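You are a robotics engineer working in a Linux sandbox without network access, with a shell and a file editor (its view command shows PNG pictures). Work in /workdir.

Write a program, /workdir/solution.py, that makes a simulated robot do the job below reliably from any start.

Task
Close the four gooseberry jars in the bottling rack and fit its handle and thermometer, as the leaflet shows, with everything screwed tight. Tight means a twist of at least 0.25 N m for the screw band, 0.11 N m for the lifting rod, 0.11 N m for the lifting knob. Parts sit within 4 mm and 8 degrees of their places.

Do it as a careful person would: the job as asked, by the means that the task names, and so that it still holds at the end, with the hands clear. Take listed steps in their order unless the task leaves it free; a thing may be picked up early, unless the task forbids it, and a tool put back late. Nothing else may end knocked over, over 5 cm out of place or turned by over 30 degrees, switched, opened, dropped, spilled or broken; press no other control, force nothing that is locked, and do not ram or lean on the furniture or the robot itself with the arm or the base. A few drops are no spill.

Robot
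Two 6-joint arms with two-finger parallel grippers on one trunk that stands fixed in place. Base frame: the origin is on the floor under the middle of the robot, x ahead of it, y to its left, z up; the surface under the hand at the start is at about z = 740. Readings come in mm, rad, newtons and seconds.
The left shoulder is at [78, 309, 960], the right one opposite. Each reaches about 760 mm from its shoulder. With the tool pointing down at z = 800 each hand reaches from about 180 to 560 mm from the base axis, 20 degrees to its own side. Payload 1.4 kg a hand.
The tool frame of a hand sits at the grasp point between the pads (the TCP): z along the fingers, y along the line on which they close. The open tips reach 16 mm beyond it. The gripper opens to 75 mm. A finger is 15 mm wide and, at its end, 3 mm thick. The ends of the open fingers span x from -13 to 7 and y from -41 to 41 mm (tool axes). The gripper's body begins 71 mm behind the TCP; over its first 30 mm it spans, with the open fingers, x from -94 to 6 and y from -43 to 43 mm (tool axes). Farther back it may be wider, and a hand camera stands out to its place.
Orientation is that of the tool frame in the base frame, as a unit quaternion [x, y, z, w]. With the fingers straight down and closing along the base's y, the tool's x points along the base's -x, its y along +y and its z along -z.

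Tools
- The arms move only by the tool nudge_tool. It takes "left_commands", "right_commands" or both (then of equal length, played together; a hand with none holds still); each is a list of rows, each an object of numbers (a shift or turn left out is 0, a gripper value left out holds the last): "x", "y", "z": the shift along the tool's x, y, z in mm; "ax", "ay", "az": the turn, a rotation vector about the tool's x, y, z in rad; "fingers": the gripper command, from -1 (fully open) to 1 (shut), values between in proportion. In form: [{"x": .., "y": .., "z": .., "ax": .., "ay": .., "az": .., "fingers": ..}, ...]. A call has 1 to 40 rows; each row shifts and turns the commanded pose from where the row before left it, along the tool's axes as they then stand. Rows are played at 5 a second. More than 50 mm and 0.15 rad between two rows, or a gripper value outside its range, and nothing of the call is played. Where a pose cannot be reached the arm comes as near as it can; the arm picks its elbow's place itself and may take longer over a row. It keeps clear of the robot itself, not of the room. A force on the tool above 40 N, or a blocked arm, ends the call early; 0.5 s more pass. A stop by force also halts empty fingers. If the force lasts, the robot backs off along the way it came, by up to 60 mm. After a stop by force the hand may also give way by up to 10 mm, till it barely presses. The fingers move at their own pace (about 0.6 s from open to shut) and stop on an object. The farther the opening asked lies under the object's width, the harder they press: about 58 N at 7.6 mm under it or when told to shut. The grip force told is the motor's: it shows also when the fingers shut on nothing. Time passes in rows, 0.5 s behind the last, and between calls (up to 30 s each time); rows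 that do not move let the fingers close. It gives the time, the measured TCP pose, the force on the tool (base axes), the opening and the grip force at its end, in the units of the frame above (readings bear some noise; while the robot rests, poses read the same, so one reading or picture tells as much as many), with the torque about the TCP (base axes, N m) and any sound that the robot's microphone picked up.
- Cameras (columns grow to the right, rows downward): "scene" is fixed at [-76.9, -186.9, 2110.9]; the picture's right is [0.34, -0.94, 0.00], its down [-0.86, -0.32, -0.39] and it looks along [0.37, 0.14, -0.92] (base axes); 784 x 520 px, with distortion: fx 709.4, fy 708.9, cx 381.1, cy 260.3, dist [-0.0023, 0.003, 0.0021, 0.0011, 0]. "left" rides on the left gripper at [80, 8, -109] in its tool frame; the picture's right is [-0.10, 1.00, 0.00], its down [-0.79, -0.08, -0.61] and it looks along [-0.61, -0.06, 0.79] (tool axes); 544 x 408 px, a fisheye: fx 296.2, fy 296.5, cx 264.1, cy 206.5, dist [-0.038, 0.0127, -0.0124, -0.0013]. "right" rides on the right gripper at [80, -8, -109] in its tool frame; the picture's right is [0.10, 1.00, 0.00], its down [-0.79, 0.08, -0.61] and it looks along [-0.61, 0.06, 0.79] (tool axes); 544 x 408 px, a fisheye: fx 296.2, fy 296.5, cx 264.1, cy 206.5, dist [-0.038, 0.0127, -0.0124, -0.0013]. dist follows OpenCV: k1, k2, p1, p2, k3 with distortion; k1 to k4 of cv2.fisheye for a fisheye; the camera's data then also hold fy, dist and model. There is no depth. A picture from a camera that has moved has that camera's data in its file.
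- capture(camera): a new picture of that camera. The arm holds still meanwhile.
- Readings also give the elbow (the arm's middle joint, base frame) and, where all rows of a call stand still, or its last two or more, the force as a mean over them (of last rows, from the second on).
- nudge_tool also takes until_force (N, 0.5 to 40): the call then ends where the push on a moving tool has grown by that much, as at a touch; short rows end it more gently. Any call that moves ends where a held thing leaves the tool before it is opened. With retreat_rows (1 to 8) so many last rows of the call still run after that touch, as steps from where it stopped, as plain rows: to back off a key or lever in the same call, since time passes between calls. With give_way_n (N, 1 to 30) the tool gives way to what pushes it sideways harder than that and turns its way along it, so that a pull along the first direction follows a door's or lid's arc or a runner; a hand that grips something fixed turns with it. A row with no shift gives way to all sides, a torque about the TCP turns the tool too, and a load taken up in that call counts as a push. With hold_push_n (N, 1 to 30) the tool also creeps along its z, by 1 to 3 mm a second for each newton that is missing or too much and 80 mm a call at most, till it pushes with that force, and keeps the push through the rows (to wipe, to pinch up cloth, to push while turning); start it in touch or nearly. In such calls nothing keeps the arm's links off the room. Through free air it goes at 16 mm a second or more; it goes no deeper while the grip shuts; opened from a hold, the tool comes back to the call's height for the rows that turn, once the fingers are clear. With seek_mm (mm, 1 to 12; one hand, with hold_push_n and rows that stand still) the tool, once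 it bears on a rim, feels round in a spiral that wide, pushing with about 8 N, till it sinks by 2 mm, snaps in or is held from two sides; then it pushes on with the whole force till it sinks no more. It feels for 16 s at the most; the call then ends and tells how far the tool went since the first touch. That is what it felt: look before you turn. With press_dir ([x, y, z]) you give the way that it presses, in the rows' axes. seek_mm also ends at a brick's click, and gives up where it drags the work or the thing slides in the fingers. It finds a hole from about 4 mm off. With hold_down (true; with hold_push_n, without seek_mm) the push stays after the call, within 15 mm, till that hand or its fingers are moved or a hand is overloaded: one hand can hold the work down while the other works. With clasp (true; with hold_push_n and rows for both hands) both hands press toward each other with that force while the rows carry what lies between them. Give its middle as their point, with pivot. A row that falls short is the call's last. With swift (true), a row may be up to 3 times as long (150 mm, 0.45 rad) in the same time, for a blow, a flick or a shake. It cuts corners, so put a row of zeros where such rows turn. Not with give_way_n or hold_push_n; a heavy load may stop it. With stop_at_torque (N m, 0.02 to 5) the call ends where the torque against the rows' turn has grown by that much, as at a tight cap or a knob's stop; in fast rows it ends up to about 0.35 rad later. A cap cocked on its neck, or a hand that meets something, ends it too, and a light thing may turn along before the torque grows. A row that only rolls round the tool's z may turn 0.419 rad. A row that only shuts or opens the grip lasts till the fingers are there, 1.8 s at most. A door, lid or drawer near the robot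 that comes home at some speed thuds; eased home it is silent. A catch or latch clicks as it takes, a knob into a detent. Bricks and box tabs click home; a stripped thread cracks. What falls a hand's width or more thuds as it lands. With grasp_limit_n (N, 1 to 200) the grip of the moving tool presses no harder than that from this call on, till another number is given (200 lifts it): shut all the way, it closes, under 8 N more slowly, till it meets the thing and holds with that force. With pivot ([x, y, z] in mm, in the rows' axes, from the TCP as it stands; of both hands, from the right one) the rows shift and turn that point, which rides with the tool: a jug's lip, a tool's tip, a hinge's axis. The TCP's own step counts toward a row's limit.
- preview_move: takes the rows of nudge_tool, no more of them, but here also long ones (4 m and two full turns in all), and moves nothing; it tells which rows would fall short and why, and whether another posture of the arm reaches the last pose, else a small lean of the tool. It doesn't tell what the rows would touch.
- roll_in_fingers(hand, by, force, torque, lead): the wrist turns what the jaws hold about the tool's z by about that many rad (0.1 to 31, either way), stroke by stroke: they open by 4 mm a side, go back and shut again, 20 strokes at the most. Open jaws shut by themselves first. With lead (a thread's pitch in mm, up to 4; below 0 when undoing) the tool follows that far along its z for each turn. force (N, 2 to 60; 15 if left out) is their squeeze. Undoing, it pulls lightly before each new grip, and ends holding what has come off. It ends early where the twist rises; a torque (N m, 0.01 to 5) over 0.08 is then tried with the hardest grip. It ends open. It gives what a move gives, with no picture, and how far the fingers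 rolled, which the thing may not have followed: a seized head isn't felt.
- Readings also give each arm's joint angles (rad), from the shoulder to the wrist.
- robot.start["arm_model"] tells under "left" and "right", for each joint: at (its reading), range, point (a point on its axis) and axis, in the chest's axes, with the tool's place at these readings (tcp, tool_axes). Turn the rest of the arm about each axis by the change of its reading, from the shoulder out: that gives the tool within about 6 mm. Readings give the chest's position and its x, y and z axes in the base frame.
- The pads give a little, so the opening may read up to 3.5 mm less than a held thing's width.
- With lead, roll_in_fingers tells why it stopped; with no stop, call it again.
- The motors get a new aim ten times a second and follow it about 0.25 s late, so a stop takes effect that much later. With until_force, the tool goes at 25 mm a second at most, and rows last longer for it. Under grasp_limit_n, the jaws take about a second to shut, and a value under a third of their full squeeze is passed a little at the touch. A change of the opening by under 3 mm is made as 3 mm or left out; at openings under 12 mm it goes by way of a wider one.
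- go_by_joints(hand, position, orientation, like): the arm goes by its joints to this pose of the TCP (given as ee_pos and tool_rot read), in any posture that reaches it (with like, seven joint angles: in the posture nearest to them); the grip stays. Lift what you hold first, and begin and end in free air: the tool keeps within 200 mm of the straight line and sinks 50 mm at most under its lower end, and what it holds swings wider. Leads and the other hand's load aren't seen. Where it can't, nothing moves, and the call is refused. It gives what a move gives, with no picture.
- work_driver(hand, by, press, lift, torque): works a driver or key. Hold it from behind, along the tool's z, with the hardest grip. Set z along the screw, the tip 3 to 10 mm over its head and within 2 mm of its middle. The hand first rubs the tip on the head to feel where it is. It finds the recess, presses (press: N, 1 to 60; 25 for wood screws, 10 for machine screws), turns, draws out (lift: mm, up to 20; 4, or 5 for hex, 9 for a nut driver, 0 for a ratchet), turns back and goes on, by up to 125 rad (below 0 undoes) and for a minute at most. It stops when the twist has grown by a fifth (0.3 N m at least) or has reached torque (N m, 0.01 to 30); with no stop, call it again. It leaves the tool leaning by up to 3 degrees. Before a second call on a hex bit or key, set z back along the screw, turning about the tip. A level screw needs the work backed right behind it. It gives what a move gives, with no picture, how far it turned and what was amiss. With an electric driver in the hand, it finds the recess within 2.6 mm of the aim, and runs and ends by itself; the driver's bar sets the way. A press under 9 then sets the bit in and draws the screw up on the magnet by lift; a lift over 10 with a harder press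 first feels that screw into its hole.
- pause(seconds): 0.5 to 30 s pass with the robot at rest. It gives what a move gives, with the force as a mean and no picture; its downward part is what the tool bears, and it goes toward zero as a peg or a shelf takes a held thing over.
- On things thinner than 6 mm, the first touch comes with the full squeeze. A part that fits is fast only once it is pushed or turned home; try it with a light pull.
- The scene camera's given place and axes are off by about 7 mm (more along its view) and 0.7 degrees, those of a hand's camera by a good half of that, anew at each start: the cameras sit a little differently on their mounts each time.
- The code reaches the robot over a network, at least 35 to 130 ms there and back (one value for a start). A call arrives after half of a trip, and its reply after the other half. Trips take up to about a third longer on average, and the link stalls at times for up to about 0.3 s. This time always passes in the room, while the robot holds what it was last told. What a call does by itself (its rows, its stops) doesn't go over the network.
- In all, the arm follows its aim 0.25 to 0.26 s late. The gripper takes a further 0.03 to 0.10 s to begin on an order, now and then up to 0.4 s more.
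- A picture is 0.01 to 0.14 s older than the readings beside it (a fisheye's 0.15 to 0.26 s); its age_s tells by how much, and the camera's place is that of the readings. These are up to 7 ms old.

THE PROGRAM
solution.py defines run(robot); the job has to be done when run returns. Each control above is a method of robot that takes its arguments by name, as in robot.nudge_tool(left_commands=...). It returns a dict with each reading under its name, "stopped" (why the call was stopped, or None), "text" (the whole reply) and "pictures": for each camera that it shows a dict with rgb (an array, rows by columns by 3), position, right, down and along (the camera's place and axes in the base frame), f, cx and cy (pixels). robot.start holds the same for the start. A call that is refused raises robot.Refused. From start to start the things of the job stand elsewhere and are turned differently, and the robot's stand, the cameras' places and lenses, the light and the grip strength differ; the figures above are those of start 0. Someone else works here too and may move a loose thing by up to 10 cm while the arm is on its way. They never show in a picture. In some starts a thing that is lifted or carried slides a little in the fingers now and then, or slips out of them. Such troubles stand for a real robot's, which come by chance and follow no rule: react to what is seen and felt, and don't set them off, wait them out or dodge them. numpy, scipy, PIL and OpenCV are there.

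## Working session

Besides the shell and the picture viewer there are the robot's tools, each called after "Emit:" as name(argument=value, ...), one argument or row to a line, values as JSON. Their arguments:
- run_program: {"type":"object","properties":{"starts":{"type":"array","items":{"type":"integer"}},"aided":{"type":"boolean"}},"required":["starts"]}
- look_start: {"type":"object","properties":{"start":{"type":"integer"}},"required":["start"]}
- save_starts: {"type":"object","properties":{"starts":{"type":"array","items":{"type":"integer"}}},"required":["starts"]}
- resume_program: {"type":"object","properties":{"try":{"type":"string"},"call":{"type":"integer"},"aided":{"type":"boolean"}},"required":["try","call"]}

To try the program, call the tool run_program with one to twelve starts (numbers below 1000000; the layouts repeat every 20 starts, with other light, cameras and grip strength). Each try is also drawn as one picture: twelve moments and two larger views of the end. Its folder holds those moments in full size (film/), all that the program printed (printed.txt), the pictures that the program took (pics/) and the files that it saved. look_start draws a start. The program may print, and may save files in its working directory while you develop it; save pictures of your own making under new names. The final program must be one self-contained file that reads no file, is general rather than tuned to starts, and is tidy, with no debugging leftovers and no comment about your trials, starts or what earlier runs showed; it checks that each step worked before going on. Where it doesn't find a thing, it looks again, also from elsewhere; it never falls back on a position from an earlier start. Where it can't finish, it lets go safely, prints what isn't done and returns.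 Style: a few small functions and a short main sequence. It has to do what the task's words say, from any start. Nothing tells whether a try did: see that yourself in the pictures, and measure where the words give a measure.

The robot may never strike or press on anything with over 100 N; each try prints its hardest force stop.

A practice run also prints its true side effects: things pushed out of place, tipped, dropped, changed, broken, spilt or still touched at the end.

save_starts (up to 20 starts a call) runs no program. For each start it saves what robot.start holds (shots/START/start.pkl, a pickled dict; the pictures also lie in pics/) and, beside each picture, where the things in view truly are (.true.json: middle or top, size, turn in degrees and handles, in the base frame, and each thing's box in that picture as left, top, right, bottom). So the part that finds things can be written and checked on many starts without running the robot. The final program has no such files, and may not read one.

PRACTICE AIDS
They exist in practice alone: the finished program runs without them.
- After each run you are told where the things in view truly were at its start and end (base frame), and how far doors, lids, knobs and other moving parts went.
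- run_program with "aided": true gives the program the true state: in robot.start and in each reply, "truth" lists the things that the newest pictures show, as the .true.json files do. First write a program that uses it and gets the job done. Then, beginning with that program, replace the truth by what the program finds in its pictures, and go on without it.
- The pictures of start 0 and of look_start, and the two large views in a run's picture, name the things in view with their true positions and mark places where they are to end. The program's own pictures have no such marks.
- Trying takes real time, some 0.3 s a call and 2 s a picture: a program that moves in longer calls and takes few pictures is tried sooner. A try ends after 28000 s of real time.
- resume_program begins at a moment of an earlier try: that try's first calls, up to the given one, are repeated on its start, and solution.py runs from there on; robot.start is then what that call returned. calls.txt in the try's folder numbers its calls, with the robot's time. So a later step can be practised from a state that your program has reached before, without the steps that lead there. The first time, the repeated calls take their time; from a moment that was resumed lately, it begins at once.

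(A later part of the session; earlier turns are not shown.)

```bash
cd /workdir; cat src/h_look.py src/i_work.py src/j_job.py
```

```text
# ---------------------------------------------------------------- keeping track of things

class Missing(Trouble):
    """A part is not where it was thought to be."""


class Scene:
    """The arms, the rack, the loose parts, and the things that stay where they are."""

    def __init__(self, robot):
        self.arms = [Arm(robot, side) for side in ("left", "right")]
        self.rack, self.loose, self.fixed = None, [], []

    @property
    def things(self):
        return self.loose + self.fixed

    def under(self, thing):
        """The fixed things on a part's axis."""
        return [other for other in self.fixed if np.hypot(*(other.place - thing.place)[:2]) < 10]

    def around(self, thing, *spared):
        return [other for other in self.things if other not in (*self.under(thing), thing, *spared)]

    def rack_outline(self, eye):
        jars = [thing.place for thing in self.fixed if thing.kind is JAR]
        return rack_outline(eye, [np.argmin(np.linalg.norm(carry(self.rack, POCKETS) - jar, axis=1)) for jar in jars])

    def park(self, but=None):
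        for arm in self.arms:
            side = np.sign(arm.chain.points[0, 1])
            pose = frame([230, side * 480, TABLE + 230], pointing(side * 20))
            if arm is not but and np.linalg.norm(gap(arm.pose, pose)) > 40:
                travel(self, arm, pose)


def survey(scene, arm):
    """Views of the arm's half of the table, from above all that stands on it."""
    side, views = np.sign(arm.chain.points[0, 1]), []
    scene.park(but=arm)
    for reach, pitch, angle in [(375, 5, a) for a in (40, 13, -13, -40)] + [(260, -10, a) for a in (-48, -15, 20, 55)]:
        place = arm.chain.points[0] + spin(side * angle) @ [reach, 0, 0]
        travel(scene, arm, frame([*place[:2], TABLE + 235], pointing(0.8 * side * angle, pitch)), width=OPEN, rest=1)
        views.append(arm.look())
    return views


def take_stock(scene, views, wanted):
    """Add the wanted parts to the scene, and what they stand in."""
    for thing in find_things(views, scene.rack, wanted, scene.things):
        scene.loose.append(thing)
        if thing.kind in (RING, THERMOMETER) and thing.pose[2, 3] > BOARD + (6 if thing.kind is RING else -20):
            scene.fixed.append(Thing(PUCK if thing.kind is RING else HOLDER, thing.pose))


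def get_bearings(scene):
    """Calibrate both arms on the rack and find all the parts."""
    views, sightings = [], {}
    for arm in scene.arms:
        seen = survey(scene, arm)
        scene.rack = learn_arm(arm, seen, sightings)
        views += seen
    for view in views:
        view.place()
    scene.fixed = [Thing(kind, scene.rack @ frame(place))
                   for kind, place in [(POCKET, pocket) for pocket in POCKETS] + [(TUBE, SLEEVE), (STUD, 0 * UP)]]
    take_stock(scene, views, {kind: kind.count for kind in KINDS})


def stations(scene, arm, place, distances=(185, 220, 270)):
    """Two poses from which the camera sees a place from near by and from different sides."""
    axes = np.array([pointing(bearing(arm, place) + yaw, pitch) for yaw in range(-60, 61, 15) for pitch in range(-10, 51, 10)])
    poses = np.concatenate([aimed(arm, place, axes, distance) for distance in distances])
    sights = (poses @ arm.chain.mount)[:, :3, 3] - place
    things = [thing for thing in scene.things if thing is not arm.load]
    costs = strain(arm, poses, arm.shape(), things, spare=40) + np.linalg.norm(sights, axis=1) / 40
    apart = np.linalg.norm(unit(sights)[:, None] - unit(sights), axis=2)
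    pair = np.unravel_index(np.argmin(costs[:, None] + costs + 12 * np.maximum(0.55 - apart, 0)), apart.shape)
    return sorted(poses[list(pair)], key=lambda pose: np.linalg.norm(gap(arm.pose, pose) * [1, 1, 1, 150, 150, 150]))


def look_closely(scene, arm, place, *distances):
    views = []
    scene.park(but=arm)
    for pose in stations(scene, arm, place, *distances):
        travel(scene, arm, pose, width=None if arm.load else OPEN, rest=1)
        views.append(check_load(arm) if arm.load else arm.look())
    return views


def find_rack(scene, arm):
    """Look for the rack, which may have been moved, and move all that is in it along."""
    views = look_closely(scene, arm, scene.rack[:3, 3], (300, 350, 400))
    fits = []
    for view in views:
        for guess in (scene.rack, frame(rack_guess(view)[1][:3, 3], scene.rack[:3, :3])):
            pose = spot_rack(view, guess, 30, range(-30, 31, 6), outline=scene.rack_outline).pose
            level = frame(view.ground(view.pixels(pose[:3, 3]), TABLE), spin(heading(pose)))
            fits.append(fit_pose(views, level, scene.rack_outline, [8, 8, 0.3, 0.02, 0.02, 4], (8, 6, 4, 3, 2, 2)))
    best = max(fits, key=lambda fit: fit.count)
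    if best.share < 0.5:
        raise Trouble("the rack is not to be seen")
    for thing in scene.things:
        if np.abs(carry(inverse(scene.rack), thing.place)[:2]).max() < 85 and thing is not arm.load:
            thing.pose = best.pose @ inverse(scene.rack) @ thing.pose
    scene.rack = best.pose


def turn_to_flats(views, pose):
    """A jar's pose, turned about its axis to where its six sides show."""
    poses = [pose @ frame(axes=spin(yaw)) for yaw in range(-30, 30, 3)]
    return poses[np.argmax([np.max(slide(views, FLATS, pose)) for pose in poses])]


def refine(views, thing, shift=2.0, tilt=4.0):
    """Fit a part's pose to views; returns how well the last of them shows it."""
    fit = fit_pose(views, thing.pose, thing.kind.outline, [shift] * 3 + [tilt] * 3, (5, 4, 3, 2, 2), thing.kind.middle * UP)
    thing.pose = fit.pose
    return np.max(slide(views[-1:], thing.kind, thing.pose))


def inspect(scene, arm, thing):
    """Look at a loose part from near by and measure its pose; returns the views."""
    views = look_closely(scene, arm, thing.place)
    score, pose = max(match(views, thing.kind, thing.place, thing.kind.leans), best_match(views, thing.kind, [thing.pose]),
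                      key=lambda trial: trial[0])
    if score < 0.1:
        raise Missing(f"the {thing.kind.name} is not where it was")
    thing.pose = turn_to_flats(views, pose) if thing.kind is JAR else pose
    return views


def centred(held, hold):
    """A part's pose in the tool's frame after the fingers have closed on it."""
    grasp = inverse(min(hold.grasps.reshape(-1, 4, 4), key=lambda grasp: -np.trace(held[:3, :3] @ grasp[:3, :3])))
    tilt = np.arctan2(np.cross(grasp[:3, 2], held[:3, 2])[1], grasp[:3, 2] @ held[:3, 2])
    point = carry(held, hold.height * UP) * [1, 0, 1] + hold.pad * [0, 1, 0]
    return frame(point, turn([0, tilt, 0]) @ grasp[:3, :3]) @ frame(-hold.height * UP)


def check_load(arm):
    """Feel and see whether the part is still in the fingers, and how it sits there; returns the view, with the part masked."""
    thing, view = arm.load, arm.look()
    if abs(arm.width - arm.hold.width) > 3.5:
        raise Missing(f"the {thing.kind.name} has slipped out of the fingers")
    own = copy.copy(view)
    own.pose = arm.chain.true_mount()
    pivot = arm.hold.height * UP
    starts = [arm.held @ frame(pivot)]
    starts += [nudged(starts[0], np.r_[shift, 0, np.radians(tilt), 0]) for shift in -np.outer([0, 4], arm.held[:3, 2]) for tilt in (-10, 0, 10)][1:]
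    fits = [fit_pose([own], start @ frame(-pivot), thing.kind.outline, [1, 0.4, 1, 0.7, 3, 0.7], (6, 4, 3, 2, 2), pivot) for start in starts]
    best = max(fits, key=lambda fit: fit.share)
    arm.held = (best if best.share > 1.2 * fits[0].share else fits[0]).pose
    thing.pose = arm.pose @ arm.held
    hide(view, carry(thing.pose, thing.kind.hull), 2)
    return view


def rack_stands(scene, view):
    """Whether a view shows the rack where it is thought to be."""
    fit = fit_pose([view], scene.rack, scene.rack_outline, [2, 2, 0.7, 0.1, 0.1, 0.5], (5, 4, 3, 2, 2))
    return fit.share > 0.55


def aim_at(scene, view, seat):
    """Correct a seat's pose by what the view shows of the things that the part goes on."""
    base = seat.base
    if base.kind in (POCKET, STUD, TUBE):
        fit = fit_pose([view], scene.rack, scene.rack_outline, [1.5, 1.5, 0.7, 0.1, 0.1, 0.3], (5, 4, 3, 2, 2))
        pose = fit.pose @ inverse(scene.rack) @ base.pose
    else:
        fit = fit_pose([view], base.pose, base.kind.outline, [1, 1, 0.4, 0.1, 0.1, 0.1], (5, 4, 3, 2, 2), base.kind.middle * UP)
        pose = fit.pose
    return shifted(seat.pose, pose[:3, 3] - base.pose[:3, 3]) if fit.share > 0.3 else seat.pose


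# ---------------------------------------------------------------- handling the parts

class Fitting:
    """How a part goes on its base: the height of its foot when let go, how far it sinks in on the way there,
    how much farther it is screwed, and the twist at which the screwing ends."""

    def __init__(self, base, height, depth, thread=0, twist=0):
        self.base, self.height, self.depth, self.thread, self.twist = base, height, depth, thread, twist


FITTINGS = {JAR: Fitting(POCKET, 8, 20), RING: Fitting(JAR, 70, 3), LID: Fitting(JAR, 65, 8), BAND: Fitting(JAR, 64, 12, 6, 0.45),
            THERMOMETER: Fitting(TUBE, 8, 42), ROD: Fitting(STUD, 27, 6.3, 8, 0.2), KNOB: Fitting(ROD, 115, 6, 6, 0.2)}
TRIES = [(0, 0), (1.4, 0), (-1.4, 0), (0, 1.3), (0, -1.3), (2.8, 0), (-2.8, 0), (1.6, 1.5), (-1.6, -1.5), (1.6, -1.5), (-1.6, 1.5)]


class Seat:
    """The place where a part belongs."""

    def __init__(self, kind, base):
        self.kind, self.base, self.fitting = kind, base, FITTINGS[kind]

    @property
    def pose(self):
        return self.base.pose @ frame(self.fitting.height * UP)


def hover(thing, hold):
    """How far over a grasp the fingertips are clear of the part."""
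    return max(thing.top - carry(thing.pose, hold.height * UP)[2] + 15, 25)


def approach(arm, goal):
    """Bring the open fingers down round a part."""
    arm.glide(over(goal, 19), step=12)
    arm.lower(over(goal, [12, 5.5, 0]))
    arm.settle(goal, 1.5, 3)


def reach_for(scene, arm, thing, hold, grasp, views):
    """Go over a part, make sure that it is still there, and lower the fingers round it."""
    scene.park(but=arm)
    travel(scene, arm, over(thing.pose @ grasp, hover(thing, hold)), width=hold.opening, rest=1)
    if refine([view for view in views if view.chain is arm.chain] + [arm.look()], thing, tilt=2.0) < -0.02:
        raise Missing(f"the {thing.kind.name} has been moved")
    goal = thing.pose @ grasp
    approach(arm, over(goal, 3) if hold is WALL else goal)
    if hold is WALL:
        arm.glide(over(goal, -2), step=4)


def take(scene, leg, thing, views):
    arm, hold = leg.arm, leg.hold
    reach_for(scene, arm, thing, hold, leg.grasp, views)
    arm.grip(0, grasp_limit_n=hold.force)
    if abs(arm.width - hold.width) > 2.5:
        let_go(arm, hold)
        raise Trouble(f"the fingers did not get the {thing.kind.name}")
    arm.load, arm.hold, arm.held = thing, hold, centred(inverse(arm.pose) @ thing.pose, hold)
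    arm.glide(over(arm.pose, 38 if thing.kind is THERMOMETER else 14), step=8)
    arm.glide(reachable(arm, shifted(arm.pose, 12 * UP)), rest=1)
    check_load(arm)


def let_go(arm, hold):
    """Open the fingers and draw them up clear of the part."""
    arm.follow([arm.pose], width=11 if hold is WALL else hold.opening, rest=2)
    arm.load = None
    arm.glide(over(arm.pose, 12), step=8)
    arm.glide(reachable(arm, over(arm.pose, 35)), step=15, width=OPEN if hold is WALL else None, rest=1)


def carry_over(scene, arm, end, height):
    """Bring the held part to that height over a pose; returns how it is to be turned there."""
    spins = frame(axes=np.array([spin(yaw) for yaw in arm.hold.yaws]))
    goals = end @ spins @ inverse(arm.held)
    costs = strain(arm, goals, hand_shape(arm.hold.opening), scene.around(Thing(arm.load.kind, end), arm.load), FITTINGS[arm.load.kind].depth + 8)
    if costs.min() == np.inf:
        raise Trouble(f"the {arm.load.kind.name} cannot be put down as it is held")
    travel(scene, arm, shifted(goals[costs.argmin()], height * UP), rest=1)
    return spins[costs.argmin()]


def press(arm, goal, height):
    """Lower the hand softly toward a height over a goal; returns the height that it has got to."""
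    arm.glide(shifted(goal, height * UP), step=4, rest=1)
    return arm.pose[2, 3] - goal[2, 3]


def push_home(arm, goal, depth):
    """Lower a part into its seat; where it stops on the rim, lift it and try a little to the side."""
    level = spin(heading(goal))
    for offset in TRIES:
        aim = shifted(goal, level @ [*offset, 0])
        arm.glide(shifted(aim, (depth + (17 if offset == TRIES[0] else 11)) * UP), step=12, rest=1)
        arm.lower(shifted(aim, np.outer(depth + np.array([10, 4] if offset == TRIES[0] else [4]), UP)))
        if (depth < 12 or press(arm, aim, depth - 7) < depth - 3.5) and press(arm, aim, -2) < max(2.5, min(depth / 2, 4)):
            return
        arm.glide(shifted(arm.pose, (aim[2, 3] + depth + 5 - arm.pose[2, 3]) * UP), step=8)
    raise Trouble(f"the {arm.load.kind.name} does not go in")


def put_in(scene, arm, seat):
    thing, depth = arm.load, seat.fitting.depth
    height = max(depth + 32, max(other.top for other in scene.fixed if other.kind in (POCKET, JAR, LID)) + 12 - seat.pose[2, 3])
    turned, view = carry_over(scene, arm, seat.pose, height), check_load(arm)
    if not rack_stands(scene, view):
        find_rack(scene, arm)
        turned, view = carry_over(scene, arm, seat.pose, height), check_load(arm)
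    goal = aim_at(scene, view, seat) @ turned @ inverse(arm.held)
    if thing.kind is RING:
        goal = shifted(goal, depth * UP)
        depth = 0
    push_home(arm, goal, depth)
    thing.pose = seat.pose
    let_go(arm, arm.hold)


def put_down(scene, arm, end):
    """Stand the held part on the table or on a board."""
    thing = arm.load
    turned = carry_over(scene, arm, end, 30)
    check_load(arm)
    goal = end @ turned @ inverse(arm.held)
    arm.lower(shifted(goal, np.outer([18, 7], UP)))
    for height in (-4, -8, -13):
        if press(arm, goal, height) > height + 2.5:
            break
    thing.pose = arm.pose @ arm.held
    let_go(arm, arm.hold)


def landing_leg(scene, ring):
    """A short hop for a ring, from its puck to a free place on the board."""
    middle = np.mean([thing.place for thing in scene.fixed if thing.kind in (PUCK, HOLDER)], 0)
    spots = free_spots(scene, ring, ring.place, 90, 6, 27)
    room = np.min([other.covers(spots) for other in scene.things], 0)
    costs = np.linalg.norm(spots - ring.place, axis=1) + 0.25 * np.linalg.norm(spots - middle, axis=1) - 2 * np.minimum(room, 36)
    end = frame(spots[costs.argmin()], ring.pose[:3, :3])
    return cheapest(Leg(arm, ACROSS, end, sum(strains(scene, arm, ACROSS, pose, ring, 25) for pose in (ring.pose, end)),
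                        np.zeros(ACROSS.grasps.shape[:2])) for arm in scene.arms)


def hop(scene, ring, views):
    """Lift a ring off its puck and drop it close by, before it can creep out of the fingers."""
    leg = landing_leg(scene, ring)
    arm = leg.arm
    reach_for(scene, arm, ring, ACROSS, leg.grasp, views)
    start, way = arm.pose, leg.end[:3, 3] - ring.pose[:3, 3]
    arm.grip(39.5, grasp_limit_n=ACROSS.force)
    steps = [share * way * [1, 1, 0] + height * UP for share, height in ((0, 26), (0.5, 26), (1, 22), (1, 4), (1, 2))]
    arm.follow(shifted(start, np.array(steps)), width=42.8)
    ring.pose = leg.end
    let_go(arm, ACROSS)


def widest_stroke(scene, thing, pose):
    """An arm and its tool poses for a long, easy, clockwise turn of a part."""
    hold, best = HOLDS[thing.kind][0], (np.inf,)
    for arm in scene.arms:
        costs = worst = strains(scene, arm, hold, pose, thing, 12)
        for count in range(2, 26):
            worst = np.maximum(worst, np.roll(costs, count - 1, 1))
            pitch, first = np.unravel_index(worst.argmin(), worst.shape)
            if worst.min() + 40 / count < best[0]:
                best = worst.min() + 40 / count, arm, pose @ hold.grasps[pitch, first - np.arange(count)]
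    if best[0] == np.inf:
        raise Trouble(f"no hand can turn the {thing.kind.name}")
    return best[1:]


def stroke(arm, poses, hold, twist):
    """Grip, turn till the twist has grown by that much, and go back open; returns the angle turned and whether it has."""
    arm.settle(poses[0], 1.5, 2)
    arm.grip(0, grasp_limit_n=200)
    if abs(arm.width - hold.width) > 3.5:
        let_go(arm, hold)
        raise Missing("the part to be screwed is not between the fingers")
    stopped = not arm.follow(shifted(poses[1:], (arm.pose[2, 3] - poses[0, 2, 3] - 2) * UP), stop_at_torque=twist)
    reached = np.argmin([np.linalg.norm(gap(arm.pose, pose)[3:]) for pose in poses])
    arm.follow([arm.pose], width=hold.opening - 4, rest=1)
    arm.follow(poses[reached::-1])
    return reached * hold.yaws[1], stopped


def tighten(scene, thing, seat):
    """Screw a part down till two strokes in a row end at its twist."""
    hold = HOLDS[thing.kind][0]
    end = shifted(thing.pose, -seat.fitting.thread * UP)
    arm, poses = widest_stroke(scene, thing, end)
    scene.park(but=arm)
    travel(scene, arm, over(poses[0], hover(thing, hold) + seat.fitting.thread), width=hold.opening)
    approach(arm, poses[0])
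    total, stops = 0, 0
    while stops < 2 and total < (1500 if thing.kind is BAND else 3600):
        angle, stopped = stroke(arm, poses, hold, seat.fitting.twist)
        total, stops = total + angle + 5, stops + 1 if stopped else 0
    thing.pose = end
    let_go(arm, hold)
    if stops < 2:
        raise Trouble(f"the {thing.kind.name} does not get tight")
    return arm


def check_seated(arm, thing):
    """Look whether a part sits where it was put."""
    seen = Thing(thing.kind, thing.pose)
    score = refine([arm.look()], seen, 1.5, 3.0)
    if score < 0 or np.linalg.norm(seen.place - thing.place) > 3.5 or lean(seen.pose) > 6:
        raise Trouble(f"the {thing.kind.name} does not sit right")


def on_puck(scene, thing):
    return thing.kind is RING and any(other.kind is PUCK for other in scene.under(thing))


def nearer_arm(scene, thing):
    return min(scene.arms, key=lambda arm: np.linalg.norm(thing.place - arm.chain.points[0]))


def bring(scene, thing, seat):
    """Take a part one step nearer to its seat; True once it is in."""
    leg = landing_leg(scene, thing) if on_puck(scene, thing) else direct_leg(scene, thing, thing.pose, seat)
    views = inspect(scene, leg.arm if leg.cost < np.inf else nearer_arm(scene, thing), thing)
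    if on_puck(scene, thing):
        hop(scene, thing, views)
        return False
    leg = direct = direct_leg(scene, thing, thing.pose, seat)
    if direct.cost == np.inf:
        leg = cheapest([direct] + relay_leg(scene, thing, seat))
    if leg.cost == np.inf:
        raise Trouble(f"no hand can take the {thing.kind.name}")
    take(scene, leg, thing, views)
    if leg is not direct:
        put_down(scene, leg.arm, leg.end)
        return False
    put_in(scene, leg.arm, seat)
    check_seated(leg.arm, thing)
    return True


# ---------------------------------------------------------------- the job

def search_again(scene, kind):
    """Look over the table for the parts of a kind that are unaccounted for."""
    views = [view for arm in scene.arms for view in survey(scene, arm)]
    known = sum(thing.kind is kind for thing in scene.things)
    take_stock(scene, views, {other: kind.count - known if other is kind else 0 for other in KINDS})


def easiest(scene, seat):
    """The loose part that is best brought to a seat."""
    if not any(thing.kind is seat.kind for thing in scene.loose):
        search_again(scene, seat.kind)
    things = [thing for thing in scene.loose if thing.kind is seat.kind]
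    if not things:
        raise Trouble(f"no {seat.kind.name} is to be seen")
    return min(things, key=lambda thing: min(direct_leg(scene, thing, thing.pose, seat).cost, 99))


def free_hands(scene):
    """Stand what a hand still holds on the table."""
    for arm in scene.arms:
        if arm.load and abs(arm.width - arm.hold.width) < 3.5:
            spots = free_spots(scene, arm.load, arm.pose[:3, 3], 240, 20, 50)
            put_down(scene, arm, frame(min(spots, key=lambda spot: np.linalg.norm(spot - arm.chain.points[0]))))
        arm.load = None


def install(scene, seat):
    """Fetch a part, fit it and screw it tight; what goes wrong is tried again."""
    thing = None
    for _ in range(8):
        try:
            thing = thing or easiest(scene, seat)
            if bring(scene, thing, seat):
                if seat.fitting.twist:
                    check_seated(tighten(scene, thing, seat), thing)
                scene.loose.remove(thing)
                scene.fixed.append(thing)
                return
        except Trouble as trouble:
            print(f"Trying again: {trouble}.")
            free_hands(scene)
            if isinstance(trouble, Missing):
                scene.loose.remove(thing)
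                thing = None
    raise Trouble(f"a {seat.kind.name} could not be fitted")


def run(robot):
    scene = Scene(robot)
    try:
        get_bearings(scene)
        for kind in KINDS:
            for base in [thing for thing in scene.fixed if thing.kind is FITTINGS[kind].base]:
                install(scene, Seat(kind, base))
        print("All done.")
    except (Trouble, robot.Refused) as trouble:
        print(f"Not finished: {trouble}.")
    scene.park()
```

```bash
cd /workdir; cat dev/hooks.py dev/tap.py dev/lib.py dev/sub.py build.py; cat /tmp/ringexp.py /tmp/cfg.py; ls runs | tail -30
```

```text
# ---- development tracing
import os,re,traceback,io
cv2.setNumThreads(1)
np.set_printoptions(precision=1,suppress=True,linewidth=200)
TAP=None;SCENE=None;LASTFIT=[]
START=int(re.search(r'start(\d+)',os.getcwd()).group(1)) if 'start' in os.getcwd() else -1
TRACE=open('trace.txt','w') if START>=0 else None
def log(*a): _print(f'{TAP.n:4d} {TAP.clock:5.0f}',*a,flush=True,file=TRACE)
import builtins;_print=builtins.print
def print(*a): log('>>>',*a)
def dg(a,b): g=gap(a,b);return f'{g[:3]}{np.degrees(g[3:])}'
def hook(f):
    name=f.__name__.rstrip('_');orig=globals()[name];globals()[name]=lambda *a,**k:f(orig,*a,**k)
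_look=Arm.look
def _look2(self):
    v=_look(self);v.n=TAP.n
    TAP.put(dict(kind='view',side=self.side,pose=v.pose,tool=v.tool,angles=v.angles,width=float(self.width),errors=self.chain.errors,mount=self.chain.true_mount(),tag=traceback.extract_stack()[-2].name))
    return v
Arm.look=_look2
_send=Arm.send
def _send2(self,rows,**o):
    r=_send(self,rows,**o);t=self.reply['text']
    extra=[l for l in t.split('\n') if 'sound' in l]
    if extra or not r and 'torque grew' not in t: log('   !',self.side,self.reply['stopped'],extra,[l[:150] for l in t.split('\n') if 'reach' in l],self.pose[:3,3])
    return r
Arm.send=_send2
def note(what,**k): TAP.put(dict(kind='note',what=what,**k))
def truth(kind,place):
    l=[t for t in TAP.truth or [] if kind.name in t['name'] and np.hypot(*(np.array(t['centre'][:2])-place[:2]))<30]
    return ' '.join(f"truth{t['centre']}{t['foot_top_z'][0]} y{t['yaw']} t{t['tilt']}" for t in l)
@hook
def fit_pose_(o,*a,**k):
    f=o(*a,**k);LASTFIT.append(f);del LASTFIT[:-10];return f
@hook
def get_bearings_(o,s):
    o(s);log('rack',s.rack[:2,3],round(heading(s.rack),1),'cpu',round(time.process_time()),' '.join(f'{t.kind.name[:3]}({t.place[0]:.0f},{t.place[1]:.0f},{lean(t.pose):.0f})' for t in s.loose))
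@hook
def inspect_(o,s,arm,t):
    p=t.place;n=TAP.n
    try: V=o(s,arm,t)
    except Trouble: note('inspect',part=t.kind.name,pose=t.pose,ok=False);raise
    note('inspect',part=t.kind.name,pose=t.pose,ok=True,views=[v.n for v in V])
    log('inspect',t.kind.name,arm.side[0],t.pose[:3,3],f'lean {lean(t.pose):.1f} yaw {wrapped(heading(t.pose),60):.0f} moved',t.place-p,f'score {np.max(slide(V,t.kind,t.pose)):.2f}',truth(t.kind,t.place));return V
@hook
def refine_(o,V,t,*a,**k):
    p=t.pose@frame(t.kind.middle*UP);r=o(V,t,*a,**k);note('refine',part=t.kind.name,pose=t.pose,views=[v.n for v in V],by=traceback.extract_stack()[-3].name,score=r)
    log('  refine',dg(p,t.pose@frame(t.kind.middle*UP)),f'score {r:.2f} share {LASTFIT[-1].share:.2f}',truth(t.kind,t.place));return r
@hook
def reach_for_(o,s,arm,t,hold,grasp,V):
    o(s,arm,t,hold,grasp,V);log('  at',arm.side[0],f'pitch {180-lean(grasp):.0f}',dg(t.pose@grasp,arm.pose),'F',arm.force)
@hook
def check_load_(o,arm):
    P=frame(arm.hold.height*UP);h=arm.held
    try: v=o(arm)
    except Trouble: log('  load lost w',arm.width);raise
    note('load',part=arm.load.kind.name,pose=arm.load.pose,views=[v.n],held=arm.held)
    log('  load w',arm.width,'pad',carry(arm.held,arm.hold.height*UP),dg(h@P,arm.held@P),'shares',np.array([100*f.share for f in LASTFIT[-6:]]).astype(int));return v
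@hook
def aim_at_(o,s,v,seat):
    r=o(s,v,seat);note('aim',part=seat.base.kind.name,pose=shifted(seat.base.pose,r[:3,3]-seat.pose[:3,3]),views=[v.n]);log('  aim',seat.pose[:3,3],r[:3,3]-seat.pose[:3,3],f'share {LASTFIT[-1].share:.2f}');return r
@hook
def press_(o,arm,goal,h):
    m=gap(goal,arm.pose)[:3];r=o(arm,goal,h);log(f'   press {h:.0f} from',m,'to',gap(goal,arm.pose)[:3],'F',arm.force,'w',arm.width);return r
STROKES=[]
@hook
def stroke_(o,arm,poses,hold,tw):
    f=arm.follow;info=[]
    def follow(p,**k):
        z=arm.pose[2,3];r=f(p,**k)
        if 'stop_at_torque' in k: info.append(f'{arm.pose[2,3]-z:.1f}/{float(arm.torque[2]):.2f}')
        return r
    arm.follow=follow
    try: r=o(arm,poses,hold,tw)
    finally: del arm.follow
    STROKES.append(f"{r[0]:.0f}{'S' if r[1] else ''}:{info[0]}");return r
@hook
def tighten_(o,*a):
    del STROKES[:]
    try: return o(*a)
    finally: log('  strokes',' '.join(STROKES))
@hook
def widest_stroke_(o,*a):
    r=o(*a);log('  stroke',r[0].side[0],f'pitch {180-lean(r[1][0]):.0f} n {len(r[1])}');return r
@hook
def rack_stands_(o,s,v):
    r=o(s,v);f=LASTFIT[-1];log('  rack',dg(s.rack,f.pose),f'share {f.share:.2f} count {f.count:.0f}');return r
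@hook
def find_rack_(o,s,arm):
    p=s.rack;o(s,arm);log('  RACK found',dg(p,s.rack),[round(f.share,2) for f in LASTFIT[-4:]])
class Pick(pickle.Pickler):
    def persistent_id(s,x):
        if x is TAP: return 'tap'
        if isinstance(x,Kind): return 'kind:'+x.name
def state(s): return dict(rack=s.rack,loose=[(t.kind.name,t.pose) for t in s.loose],fixed=[(t.kind.name,t.pose) for t in s.fixed],arms={a.side:dict(errors=a.chain.errors,seat=a.chain.seat,sag=a.sag,way=a.way,slack=a.slack,aim=a.aim) for a in s.arms})
@hook
def install_(o,s,seat):
    note('state',part=seat.kind.name,**state(s));log('==',seat.kind.name,'cpu',round(time.process_time()))
    if seat.kind.name in SKIP.get(START,SKIP.get(None,())): return
    try: o(s,seat)
    except Trouble as e:
        log('FAILED',e)
        if not GO_ON: raise
SKIP={};GO_ON=True
@hook
def run_(o,robot):
    global TAP
    TAP=Tap(robot);o(TAP);log('end cpu',round(time.process_time()))
def restore(robot,run,n):
    """scene as it was at the state note of an earlier try"""
    global TAP
    L=readlog(run);d=[d for d in L if d['kind']=='note' and d['what']=='state' and d['n']==n][0]
    class R:
        start=L[0]['reply'];Refused=robot.Refused
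        def __getattr__(s,k): return getattr(robot,k)
    TAP=Tap(R());s=Scene(TAP);K={k.name:k for k in globals().values() if isinstance(k,Kind)}
    s.rack=d['rack'];s.loose=[Thing(K[k],p) for k,p in d['loose']];s.fixed=[Thing(K[k],p) for k,p in d['fixed']]
    r=TAP.pause(seconds=.5)
    for a in s.arms:
        e=d['arms'][a.side];a.note(r);a.chain.errors=e['errors'];a.chain.seat=e['seat'];a.sag,a.way,a.slack,a.aim=e['sag'],e['way'],e['slack'],e['aim']
    return s
# development-only recorder: wraps the robot and logs every call without the pixels
import pickle,time
class Tap:
    def __init__(s,robot):
        s._r=robot;s.start=robot.start;s.Refused=robot.Refused;s.f=open('log.pkl','wb');s.n=0;s.truth=robot.start.get('truth');s.clock=robot.start.get('clock',0)
        s.put(dict(kind='start',reply=s.strip(robot.start)))
    def strip(s,r):
        r=dict(r)
        if r.get('pictures'): r['pictures']={c:{k:v for k,v in p.items() if k!='rgb'} for c,p in r['pictures'].items()}
        return r
    def put(s,d): d['n']=s.n;pickle.dump(d,s.f);s.f.flush()
    def __getattr__(s,name):
        def call(**kw):
            r=getattr(s._r,name)(**kw);s.n+=1
            if r.get('truth'): s.truth=r['truth']
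            s.clock=r.get('clock',s.clock)
            s.put(dict(kind=name,args=kw,reply=s.strip(r)));return r
        return call
def readlog(run):
    f=open(f'/workdir/runs/{run}/log.pkl','rb');L=[]
    while True:
        try: L.append(pickle.load(f))
        except Exception: return L
import os
os.environ.setdefault('OMP_NUM_THREADS','1');os.environ.setdefault('OPENBLAS_NUM_THREADS','1')
import glob,pickle,sys,json,time
for _f in sorted(glob.glob('/workdir/src/[a-y]_*.py')): exec(compile(open(_f).read(),_f,'exec'))
cv2.setNumThreads(1)
np.set_printoptions(precision=2,suppress=True,linewidth=200)
from mont import mont
from tap import Tap,readlog
def load(run): return pickle.load(open(f'/workdir/runs/{run}/log.pkl','rb'))
_look=Arm.look
def _look2(self):
    v=_look(self)
    if isinstance(self.robot,Tap):
        v.n=self.robot.n
        self.robot.put(dict(kind='view',side=self.side,pose=v.pose,tool=v.tool,angles=v.angles,width=float(self.width),errors=self.chain.errors,mount=self.chain.true_mount(),tag=getattr(self.robot,'tag','') if 'tag' in self.robot.__dict__ else ''))
    return v
Arm.look=_look2
def picfiles(run):
    return [f for f in sorted(glob.glob(f'/workdir/runs/{run}/pics/*.png'),key=lambda f:int(os.path.basename(f).split('_')[0])) if not os.path.basename(f).startswith('000')]
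def views(run,L=None,only=None):
    L=L or readlog(run);out=[];files=picfiles(run);k=-1;CH={h:Chain(L[0]['reply'],h) for h in('left','right')}
    ncap=sum(d['kind']=='capture' for d in L);files=files[len(files)-ncap:]
    for i,d in enumerate(L):
        if d['kind']=='capture': k+=1;c=d
        if d['kind']=='view' and (only is None or only(d)):
            p=dict(c['reply']['pictures'][d['side']]);assert d['side'] in files[k],(files[k],d['side'])
            p['rgb']=cv2.imread(files[k])[...,::-1]
            v=View(p,CH[d['side']],d['angles']);v.__dict__.update({k:d[k] for k in('pose','tool','angles','width','errors','tag','n','side','mount')});v.file=files[k];v.raw=p['rgb'];v.truth=c['reply'].get('truth');hide_hand(v,v.width);out.append(v)
    return out
def resumed(robot,run,upto=10**9):
    L=readlog(run);now=robot.start;print('resume keys',[k for k in now if not k.startswith(('left','right'))])
    robot=Tap(robot);robot.start=L[0]['reply'];A={h:Arm(robot,h) for h in('left','right')}
    robot.f.seek(0);robot.f.truncate();robot.put(L[0])
    for d in L:
        if d['n']>upto: break
        if d['kind']=='view': A[d['side']].chain.errors=d['errors']
    r=robot.pause(seconds=.5)
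    for a in A.values(): a.note(r);a.aim=a.read
    return robot,A,L
class Zoom:
    """upright pinhole crop of a view about a 3D point; half = half width in mm at the point"""
    def __init__(s,v,point,half=45,size=560,gamma=1,up=UP):
        point=np.asarray(point,float);z=unit(point-v.eye);x=np.cross(z,up)
        if np.linalg.norm(x)<.15: x=-v.pose[:3,0]-z*(z@-v.pose[:3,0])
        x=unit(x);y=np.cross(z,x);s.R=np.c_[x,y,z];s.eye=v.eye;s.f=size/2/half*np.linalg.norm(point-v.eye);s.c=size/2;s.v=v
        g=np.stack(np.meshgrid(np.arange(size),np.arange(size)),-1)
        px=v.pixels(s.eye+s.rays(g)*100)
        im=cv2.remap(np.ascontiguousarray(v.raw),np.float32(px),None,cv2.INTER_CUBIC)
        if gamma!=1: im=np.uint8(255*(im/255.)**gamma)
        s.im=np.ascontiguousarray(im[...,::-1])
    def rays(s,g):
        g=np.asarray(g,float);return unit(np.concatenate([(g-s.c)/s.f,np.ones(g.shape[:-1]+(1,))],-1))@s.R.T
    def px(s,P):
        l=(np.asarray(P,float)-s.eye)@s.R;return l[...,:2]/l[...,2:]*s.f+s.c
    def dots(s,P,col=(0,0,255),r=1):
        for p in s.px(np.reshape(P,(-1,3))):
            if np.abs(p).max()<5000: cv2.circle(s.im,tuple(np.round(p*16).astype(int).tolist()),int(r*16),col,-1,cv2.LINE_AA,4)
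        return s
    def ring(s,pose,r,z,col=(0,0,255),n=36): return s.dots(carry(pose,compass(n)*r+z*UP),col)
    def text(s,t): cv2.putText(s.im,str(t),(3,14),0,.5,(0,0,255),1);return s
def show(zs,cols=3,out='/tmp/m.png'): mont([z.im if hasattr(z,'im') else z for z in zs],out,cols,False)
def tri(eyes,rays):
    A=sum(np.eye(3)-np.outer(r,r) for r in rays);b=sum((np.eye(3)-np.outer(r,r))@e for e,r in zip(eyes,rays));P=np.linalg.solve(A,b)
    return P,[np.linalg.norm(np.cross(P-e,r)) for e,r in zip(eyes,rays)]
def drawn(v,kind,T,half=40,size=400,gamma=1,centre=None,reach=2):
    z=Zoom(v,carry(T,[0,0,kind.stack[:,1:].mean() if centre is None else centre]),half,size,gamma)
    e=kind.outline(carry(inverse(T),v.eye));e,px,n,w=find_edges(v,T,e,reach);p0=v.pixels(carry(T,e.points));ok=(w>.3)&(np.abs(((px-p0)*n).sum(1))<.8)
    z.dots(carry(T,e.points[ok]),(255,0,0),1.3).dots(carry(T,e.points[~ok]),(0,0,255),1.3);return z
KD={k.name:k for k in KINDS+(POCKET,TUBE,STUD,FLATS)}
def notes(run,what=None,part=None,L=None):
    return [d for d in L or readlog(run) if d['kind']=='note' and (what is None or d['what']==what) and (part is None or d.get('part')==part)]
def viewmap(run,L=None,ns=None):
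    return {v.n:v for v in views(run,L,None if ns is None else (lambda d:d['n'] in ns))}
def track(run,side,L=None):
    """list of (n, rows, aim poses, read pose, reply, args) per nudge of that arm"""
    L=L or readlog(run);rd=lambda r:frame(r[side+'_ee_pos'],Rotation.from_quat(r[side+'_tool_rot']).as_matrix());aim=rd(L[0]['reply']);out=[]
    for d in L:
        if d['kind']=='nudge_tool' and side+'_commands' in d['args']:
            aims=[aim]
            for row in d['args'][side+'_commands']:
                s=[row.get(k,0) for k in ROW_KEYS];aim=aim@frame(s[:3],turn(s[3:]));aims.append(aim)
            r=d['reply'];out.append((d['n'],np.array(aims),rd(r),r,d['args']))
            if r['stopped'] or 'out of reach' in r['text']: aim=rd(r)
    return out
def sub(p,*pairs):
    s=open('/workdir/'+p).read()
    for a,b in zip(pairs[::2],pairs[1::2]):
        assert a in s,(p,a)
        s=s.replace(a,b)
    open('/workdir/'+p,'w').write(s)
def cut(p,a,b,new):
    s=open('/workdir/'+p).read();i=s.index(a);j=s.index(b,i) if b else len(s)
    open('/workdir/'+p,'w').write(s[:i]+new+s[j:])
"""build.py [dev]: concatenate src/*.py into solution.py (dev: with the tracing hooks)."""
import glob,sys
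text=''.join(open(f).read() for f in sorted(glob.glob('/workdir/src/[a-y]_*.py')))
if len(sys.argv)>1:
    text+='\n\n'+open('/workdir/dev/tap.py').read()+'\n'+open('/workdir/dev/hooks.py').read()
    for f in sys.argv[2:]: text+='\n'+open(f).read()
open('/workdir/solution.py','w').write(text);print(len(text.split('\n')),'lines')
def run(robot):
    global TAP
    TAP=Tap(robot);s=Scene(TAP);get_bearings(s);note('state',part='x',**state(s))
    rings=sorted([t for t in s.loose if t.kind is RING],key=lambda t:abs(t.place[0]-430))
    width,lim,depth,steps=PARAMS[START]
    ACROSS.__init__(2,43.9,9,56,pad=(-1,0,depth))
    for ring in rings:
      for attempt in range(3):
        leg=landing_leg(s,ring);arm=leg.arm
        V=inspect(s,arm,ring);home=ring.pose.copy();leg=landing_leg(s,ring);arm=leg.arm
        reach_for(s,arm,ring,ACROSS,leg.grasp,V);arm.settle(ring.pose@leg.grasp,.8,3)
        start,way=arm.pose,(leg.end[:3,3]-ring.pose[:3,3])*[1,1,0]
        arm.grip(width,grasp_limit_n=lim);w=arm.width;g=arm.squeeze;d0=arm.pose[2,3]-763.8
        arm.follow(shifted(start,np.array([min(a,np.linalg.norm(way))*unit(way)+h*UP for a,h in steps])))
        st=arm.reply['stopped'];w2=arm.width;end=arm.pose[:3,3]-start[:3,3]
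        let_go(arm,ACROSS);arm.look()
        t=min([t for t in TAP.truth if 'ring' in t['name'] and not any(o is not ring and np.hypot(*(np.array(t['centre'][:2])-o.place[:2]))<12 for o in rings)] or [dict(centre=[0,0,0],tilt=0)],key=lambda t:np.hypot(*(np.array(t['centre'][:2])-leg.end[:2,3])))
        log(f'HOP {arm.side[0]} pitch {180-lean(leg.grasp):.0f} d {d0:.1f} w {w} g {g} -> {w2} {st and st[8:17]} way {way[:2]} hand {end} ring {np.array(t["centre"])-home[:3,3]} tilt {t["tilt"]}')
        if np.linalg.norm(np.array(t['centre'])-home[:3,3])>5: ring.pose=frame(t['centre']);break
A=[(0,22),(46,18),(99,2)];B=[(3,28),(99,12),(99,2)]
PARAMS={24:(40.5,200,7,A),29:(40.5,200,6,A),38:(41.3,200,6.5,A),33:(40.5,12,6.5,A)}
034_start15
034_start16
034_start17
034_start18
034_start19
035_start1
035_start4
035_start9
036_start25
036_start4
037_start25
037_start4
038_start1
038_start13
038_start4
038_start8
038_start9
039_start8
040_start8
041_start24
041_start29
041_start33
041_start38
042_start24
042_start29
042_start38
043_start24
043_start29
043_start33
043_start38
```

```bash
cd /workdir; ls start0/pics shots/0 shots/0/pics runs/038_start13 runs/038_start13/film; df -h /workdir | tail -1; du -sh runs; cat runs/038_start13/trace.txt | cut -c1-220 | head -150
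```

```text
runs/038_start13:
calls.txt
film
film.png
log.pkl
pics
printed.txt
solution.py
trace.txt

runs/038_start13/film:
00_0s.png
01_47s.png
02_75s.png
03_121s.png
04_179s.png
05_253s.png
06_315s.png
07_436s.png
08_544s.png
09_757s.png
10_887s.png
11_999s.png

shots/0:
pics
start.pkl

shots/0/pics:
000_left.json
000_left.png
000_left.true.json
000_right.json
000_right.png
000_right.true.json
000_scene.json
000_scene.png
000_scene.true.json

start0/pics:
000_left.json
000_left.png
000_right.json
000_right.png
000_scene.json
000_scene.png
/dev/vda        252G  3.5G   78G   5% /
1.8G	runs
  66   140 rack [454.7 -54.6] -0.7 cpu 37 rin(558,143,1) rin(408,143,1) rin(483,143,2) rin(334,143,1) lid(484,217,2) lid(408,218,4) lid(498,384,6) lid(279,308,3) ban(488,-327,4) ban(383,-415,2) ban(569,-327,3) ban(408,-3
  66   140 == jar cpu 37
  66   140 == jar cpu 37
  66   140 == jar cpu 37
  66   140 == jar cpu 37
  66   140 == thermometer cpu 37
  71   177 inspect thermometer l [561.3 291.9 746.8] lean 1.2 yaw 0 moved [ 0.6  0.9 -1. ] score 0.22 truth[560.0, 285.0, 821.0]750.0 y-90.0 t0
  73   179   refine [-0.  -0.1 -0. ][0.2 0.  0. ] score 0.08 share 0.46 truth[560.0, 285.0, 821.0]750.0 y-90.0 t0
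  77   184   at l pitch 35 [-0.6 -0.2 -0.4][-0.2  0.1 -0. ] F [-0.3  0.2  0.2]
  81   188   load w 16.0 pad [-0.9 -0.   9.9] [-0.2 -0.  -0.3][-0.1  7.8  0. ] shares [42 42 51 29 40 50]
  83   191   load w 16.0 pad [-1.   0.   9.6] [-0.1  0.  -0.3][ 0.  0. -0.] shares [57 57 53 64 49 52]
  83   191   rack [ 0.   0.6 -0.1][0.  0.  0.1] share 1.00 count 12
  83   191   aim [530.1 -55.5 748. ] [ 0.   0.6 -0.1] share 1.00
  87   196    press 35 from [-0.6  0.5 44.8] to [ 0.5 -1.1 38.1] F [ 0.8 -0.6 -0.3] w 16.0
  88   198    press -2 from [ 0.5 -1.1 38.1] to [ 2.8 -3.1  4.1] F [ 1.1 -0.6  1.8] w 16.0
  92   204    press 35 from [ 1.2 -0.2 51.2] to [ 1.2  0.6 40.1] F [ 3.5 -2.4  1.1] w 16.0
  96   208    press 35 from [ 0.1  0.8 43.6] to [ 1.8 -0.3 34. ] F [ 4.2 -2.8 -0.1] w 16.0
  97   211    press -2 from [ 1.8 -0.3 34. ] to [ 2.9 -1.5  3.6] F [ 0.5 -0.2  0.2] w 16.0
 101   214   refine [ 0.1 -1.   1. ][-0.7 -1.   0. ] score -0.11 share 0.29 
 101   214 >>> Trying again: the thermometer does not sit right.
 106   227 >>> Trying again: the thermometer is not where it was.
 143   271 >>> Trying again: the thermometer is not where it was.
 180   315 >>> Trying again: the thermometer is not where it was.
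 217   359 >>> Trying again: the thermometer is not where it was.
 254   405 >>> Trying again: the thermometer is not where it was.
 291   451 >>> Trying again: the thermometer is not where it was.
 329   499 >>> Trying again: the thermometer is not where it was.
 329   499 FAILED a thermometer could not be fitted
 329   499 == rod cpu 51
 334   511 inspect rod l [408.  292.3 749.7] lean 0.1 yaw 0 moved [ 0.4 -0.3  0.2] score 0.29 
 336   514   refine [ 0.   0.1 -0.3][ 0.2 -0.   0. ] score 0.31 share 0.68 
 340   518   at l pitch 20 [0.7 0.2 0.7][ 0.2 -0.1 -0. ] F [ 1.6 -0.8  0.9]
 344   522   load w 19.2 pad [ 0.4  0.  10.1] [-0.8  0.  -0.3][ 0.2 -0.7 -0.1] shares [67 67 39 52 51 31]
 346   526   load w 19.2 pad [0.4 0.  9.9] [ 0.1  0.  -0.2][-0.  -0.2  0. ] shares [68 68 48 48 54 35]
 346   526   rack [ 1.6  1.1 -0.2][0.  0.  0.3] share 0.85 count 100
 346   526   aim [454.7 -54.6 767. ] [ 1.6  1.1 -0.1] share 0.84
 350   530    press -2 from [-0.6  0.8  9.1] to [ 0.1 -0.2  1.6] F [-0.7  0.4  0.2] w 19.2
 354   534   refine [1.1 0.7 0.1][-1.1 -0.2  0. ] score 0.17 share 0.59 
 354   534   stroke r pitch 5 n 24
 431   729   strokes 172:-0.2/0.02 172:-1.1/0.04 172:-0.7/0.06 172:-0.4/0.01 172:-1.0/0.03 172:-0.5/0.07 172:-0.9/0.03 172:-1.1/0.06 172:-0.3/0.06 172:-1.1/0.07 172:-0.4/0.07 172:-1.2/-0.02 90S:-0.3/-0.08 0S:0.1/-0.10
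 432   729   refine [1.1 1.3 0.4][-0.6  0.5 -0. ] score 0.20 share 0.65 
 432   729 == knob cpu 55
 437   741 inspect knob l [423.8 429.3 740.9] lean 3.0 yaw -0 moved [0.6 0.3 0.6] score 0.36 
 439   744   refine [-0.1  0.3  0.4][ 0.8 -0.3  0. ] score 0.35 share 0.50 
 443   748   at l pitch 25 [-0.9 -0.2  0. ][-0.1  0.3  0.1] F [-0.2 -0.3 -0.2]
 447   752   load w 37.0 pad [ 0.2 -0.  13.9] [ 0.2 -0.   3. ][ 0.3  5.9 -0.2] shares [39 39 32 36 32 52]
 449   757   load w 37.0 pad [ 0.1 -0.1 13.8] [-0.1 -0.1 -0.1][ 0.4 -0.9 -0.2] shares [61 61 43 25 12 29]
 449   757   rack [-0.9  1.5 -0.5][0.  0.  0.3] share 0.75 count 67
 449   757   aim [454.7 -54.6 874. ] [ 0.5  1.  -0. ] share 0.65
 453   762    press -2 from [0.2 0.8 8.5] to [0.7 0.3 2.9] F [ 0.3 -0.4  3.4] w 37.0
 457   765   refine [0.5 0.4 0.7][ 3.3  1.6 -0. ] score 0.32 share 0.51 
 457   765   stroke r pitch 15 n 18
 560   994   strokes 128:-1.1/0.04 128:-0.4/0.05 128:-1.1/0.09 128:-1.0/0.05 128:-0.7/0.05 128:-0.8/0.00 128:-0.1/0.07 128:-1.2/0.05 128:-0.5/0.09 128:-0.2/0.09 128:-0.9/0.06 128:-0.3/0.10 128:-0.8/0.04 128:-0.8/0.09 128
 561   994   refine [1.1 0.8 0.3][-1.6  1.   0. ] score 0.37 share 0.56 
 561   994 >>> All done.
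 562   999 end cpu 58
```

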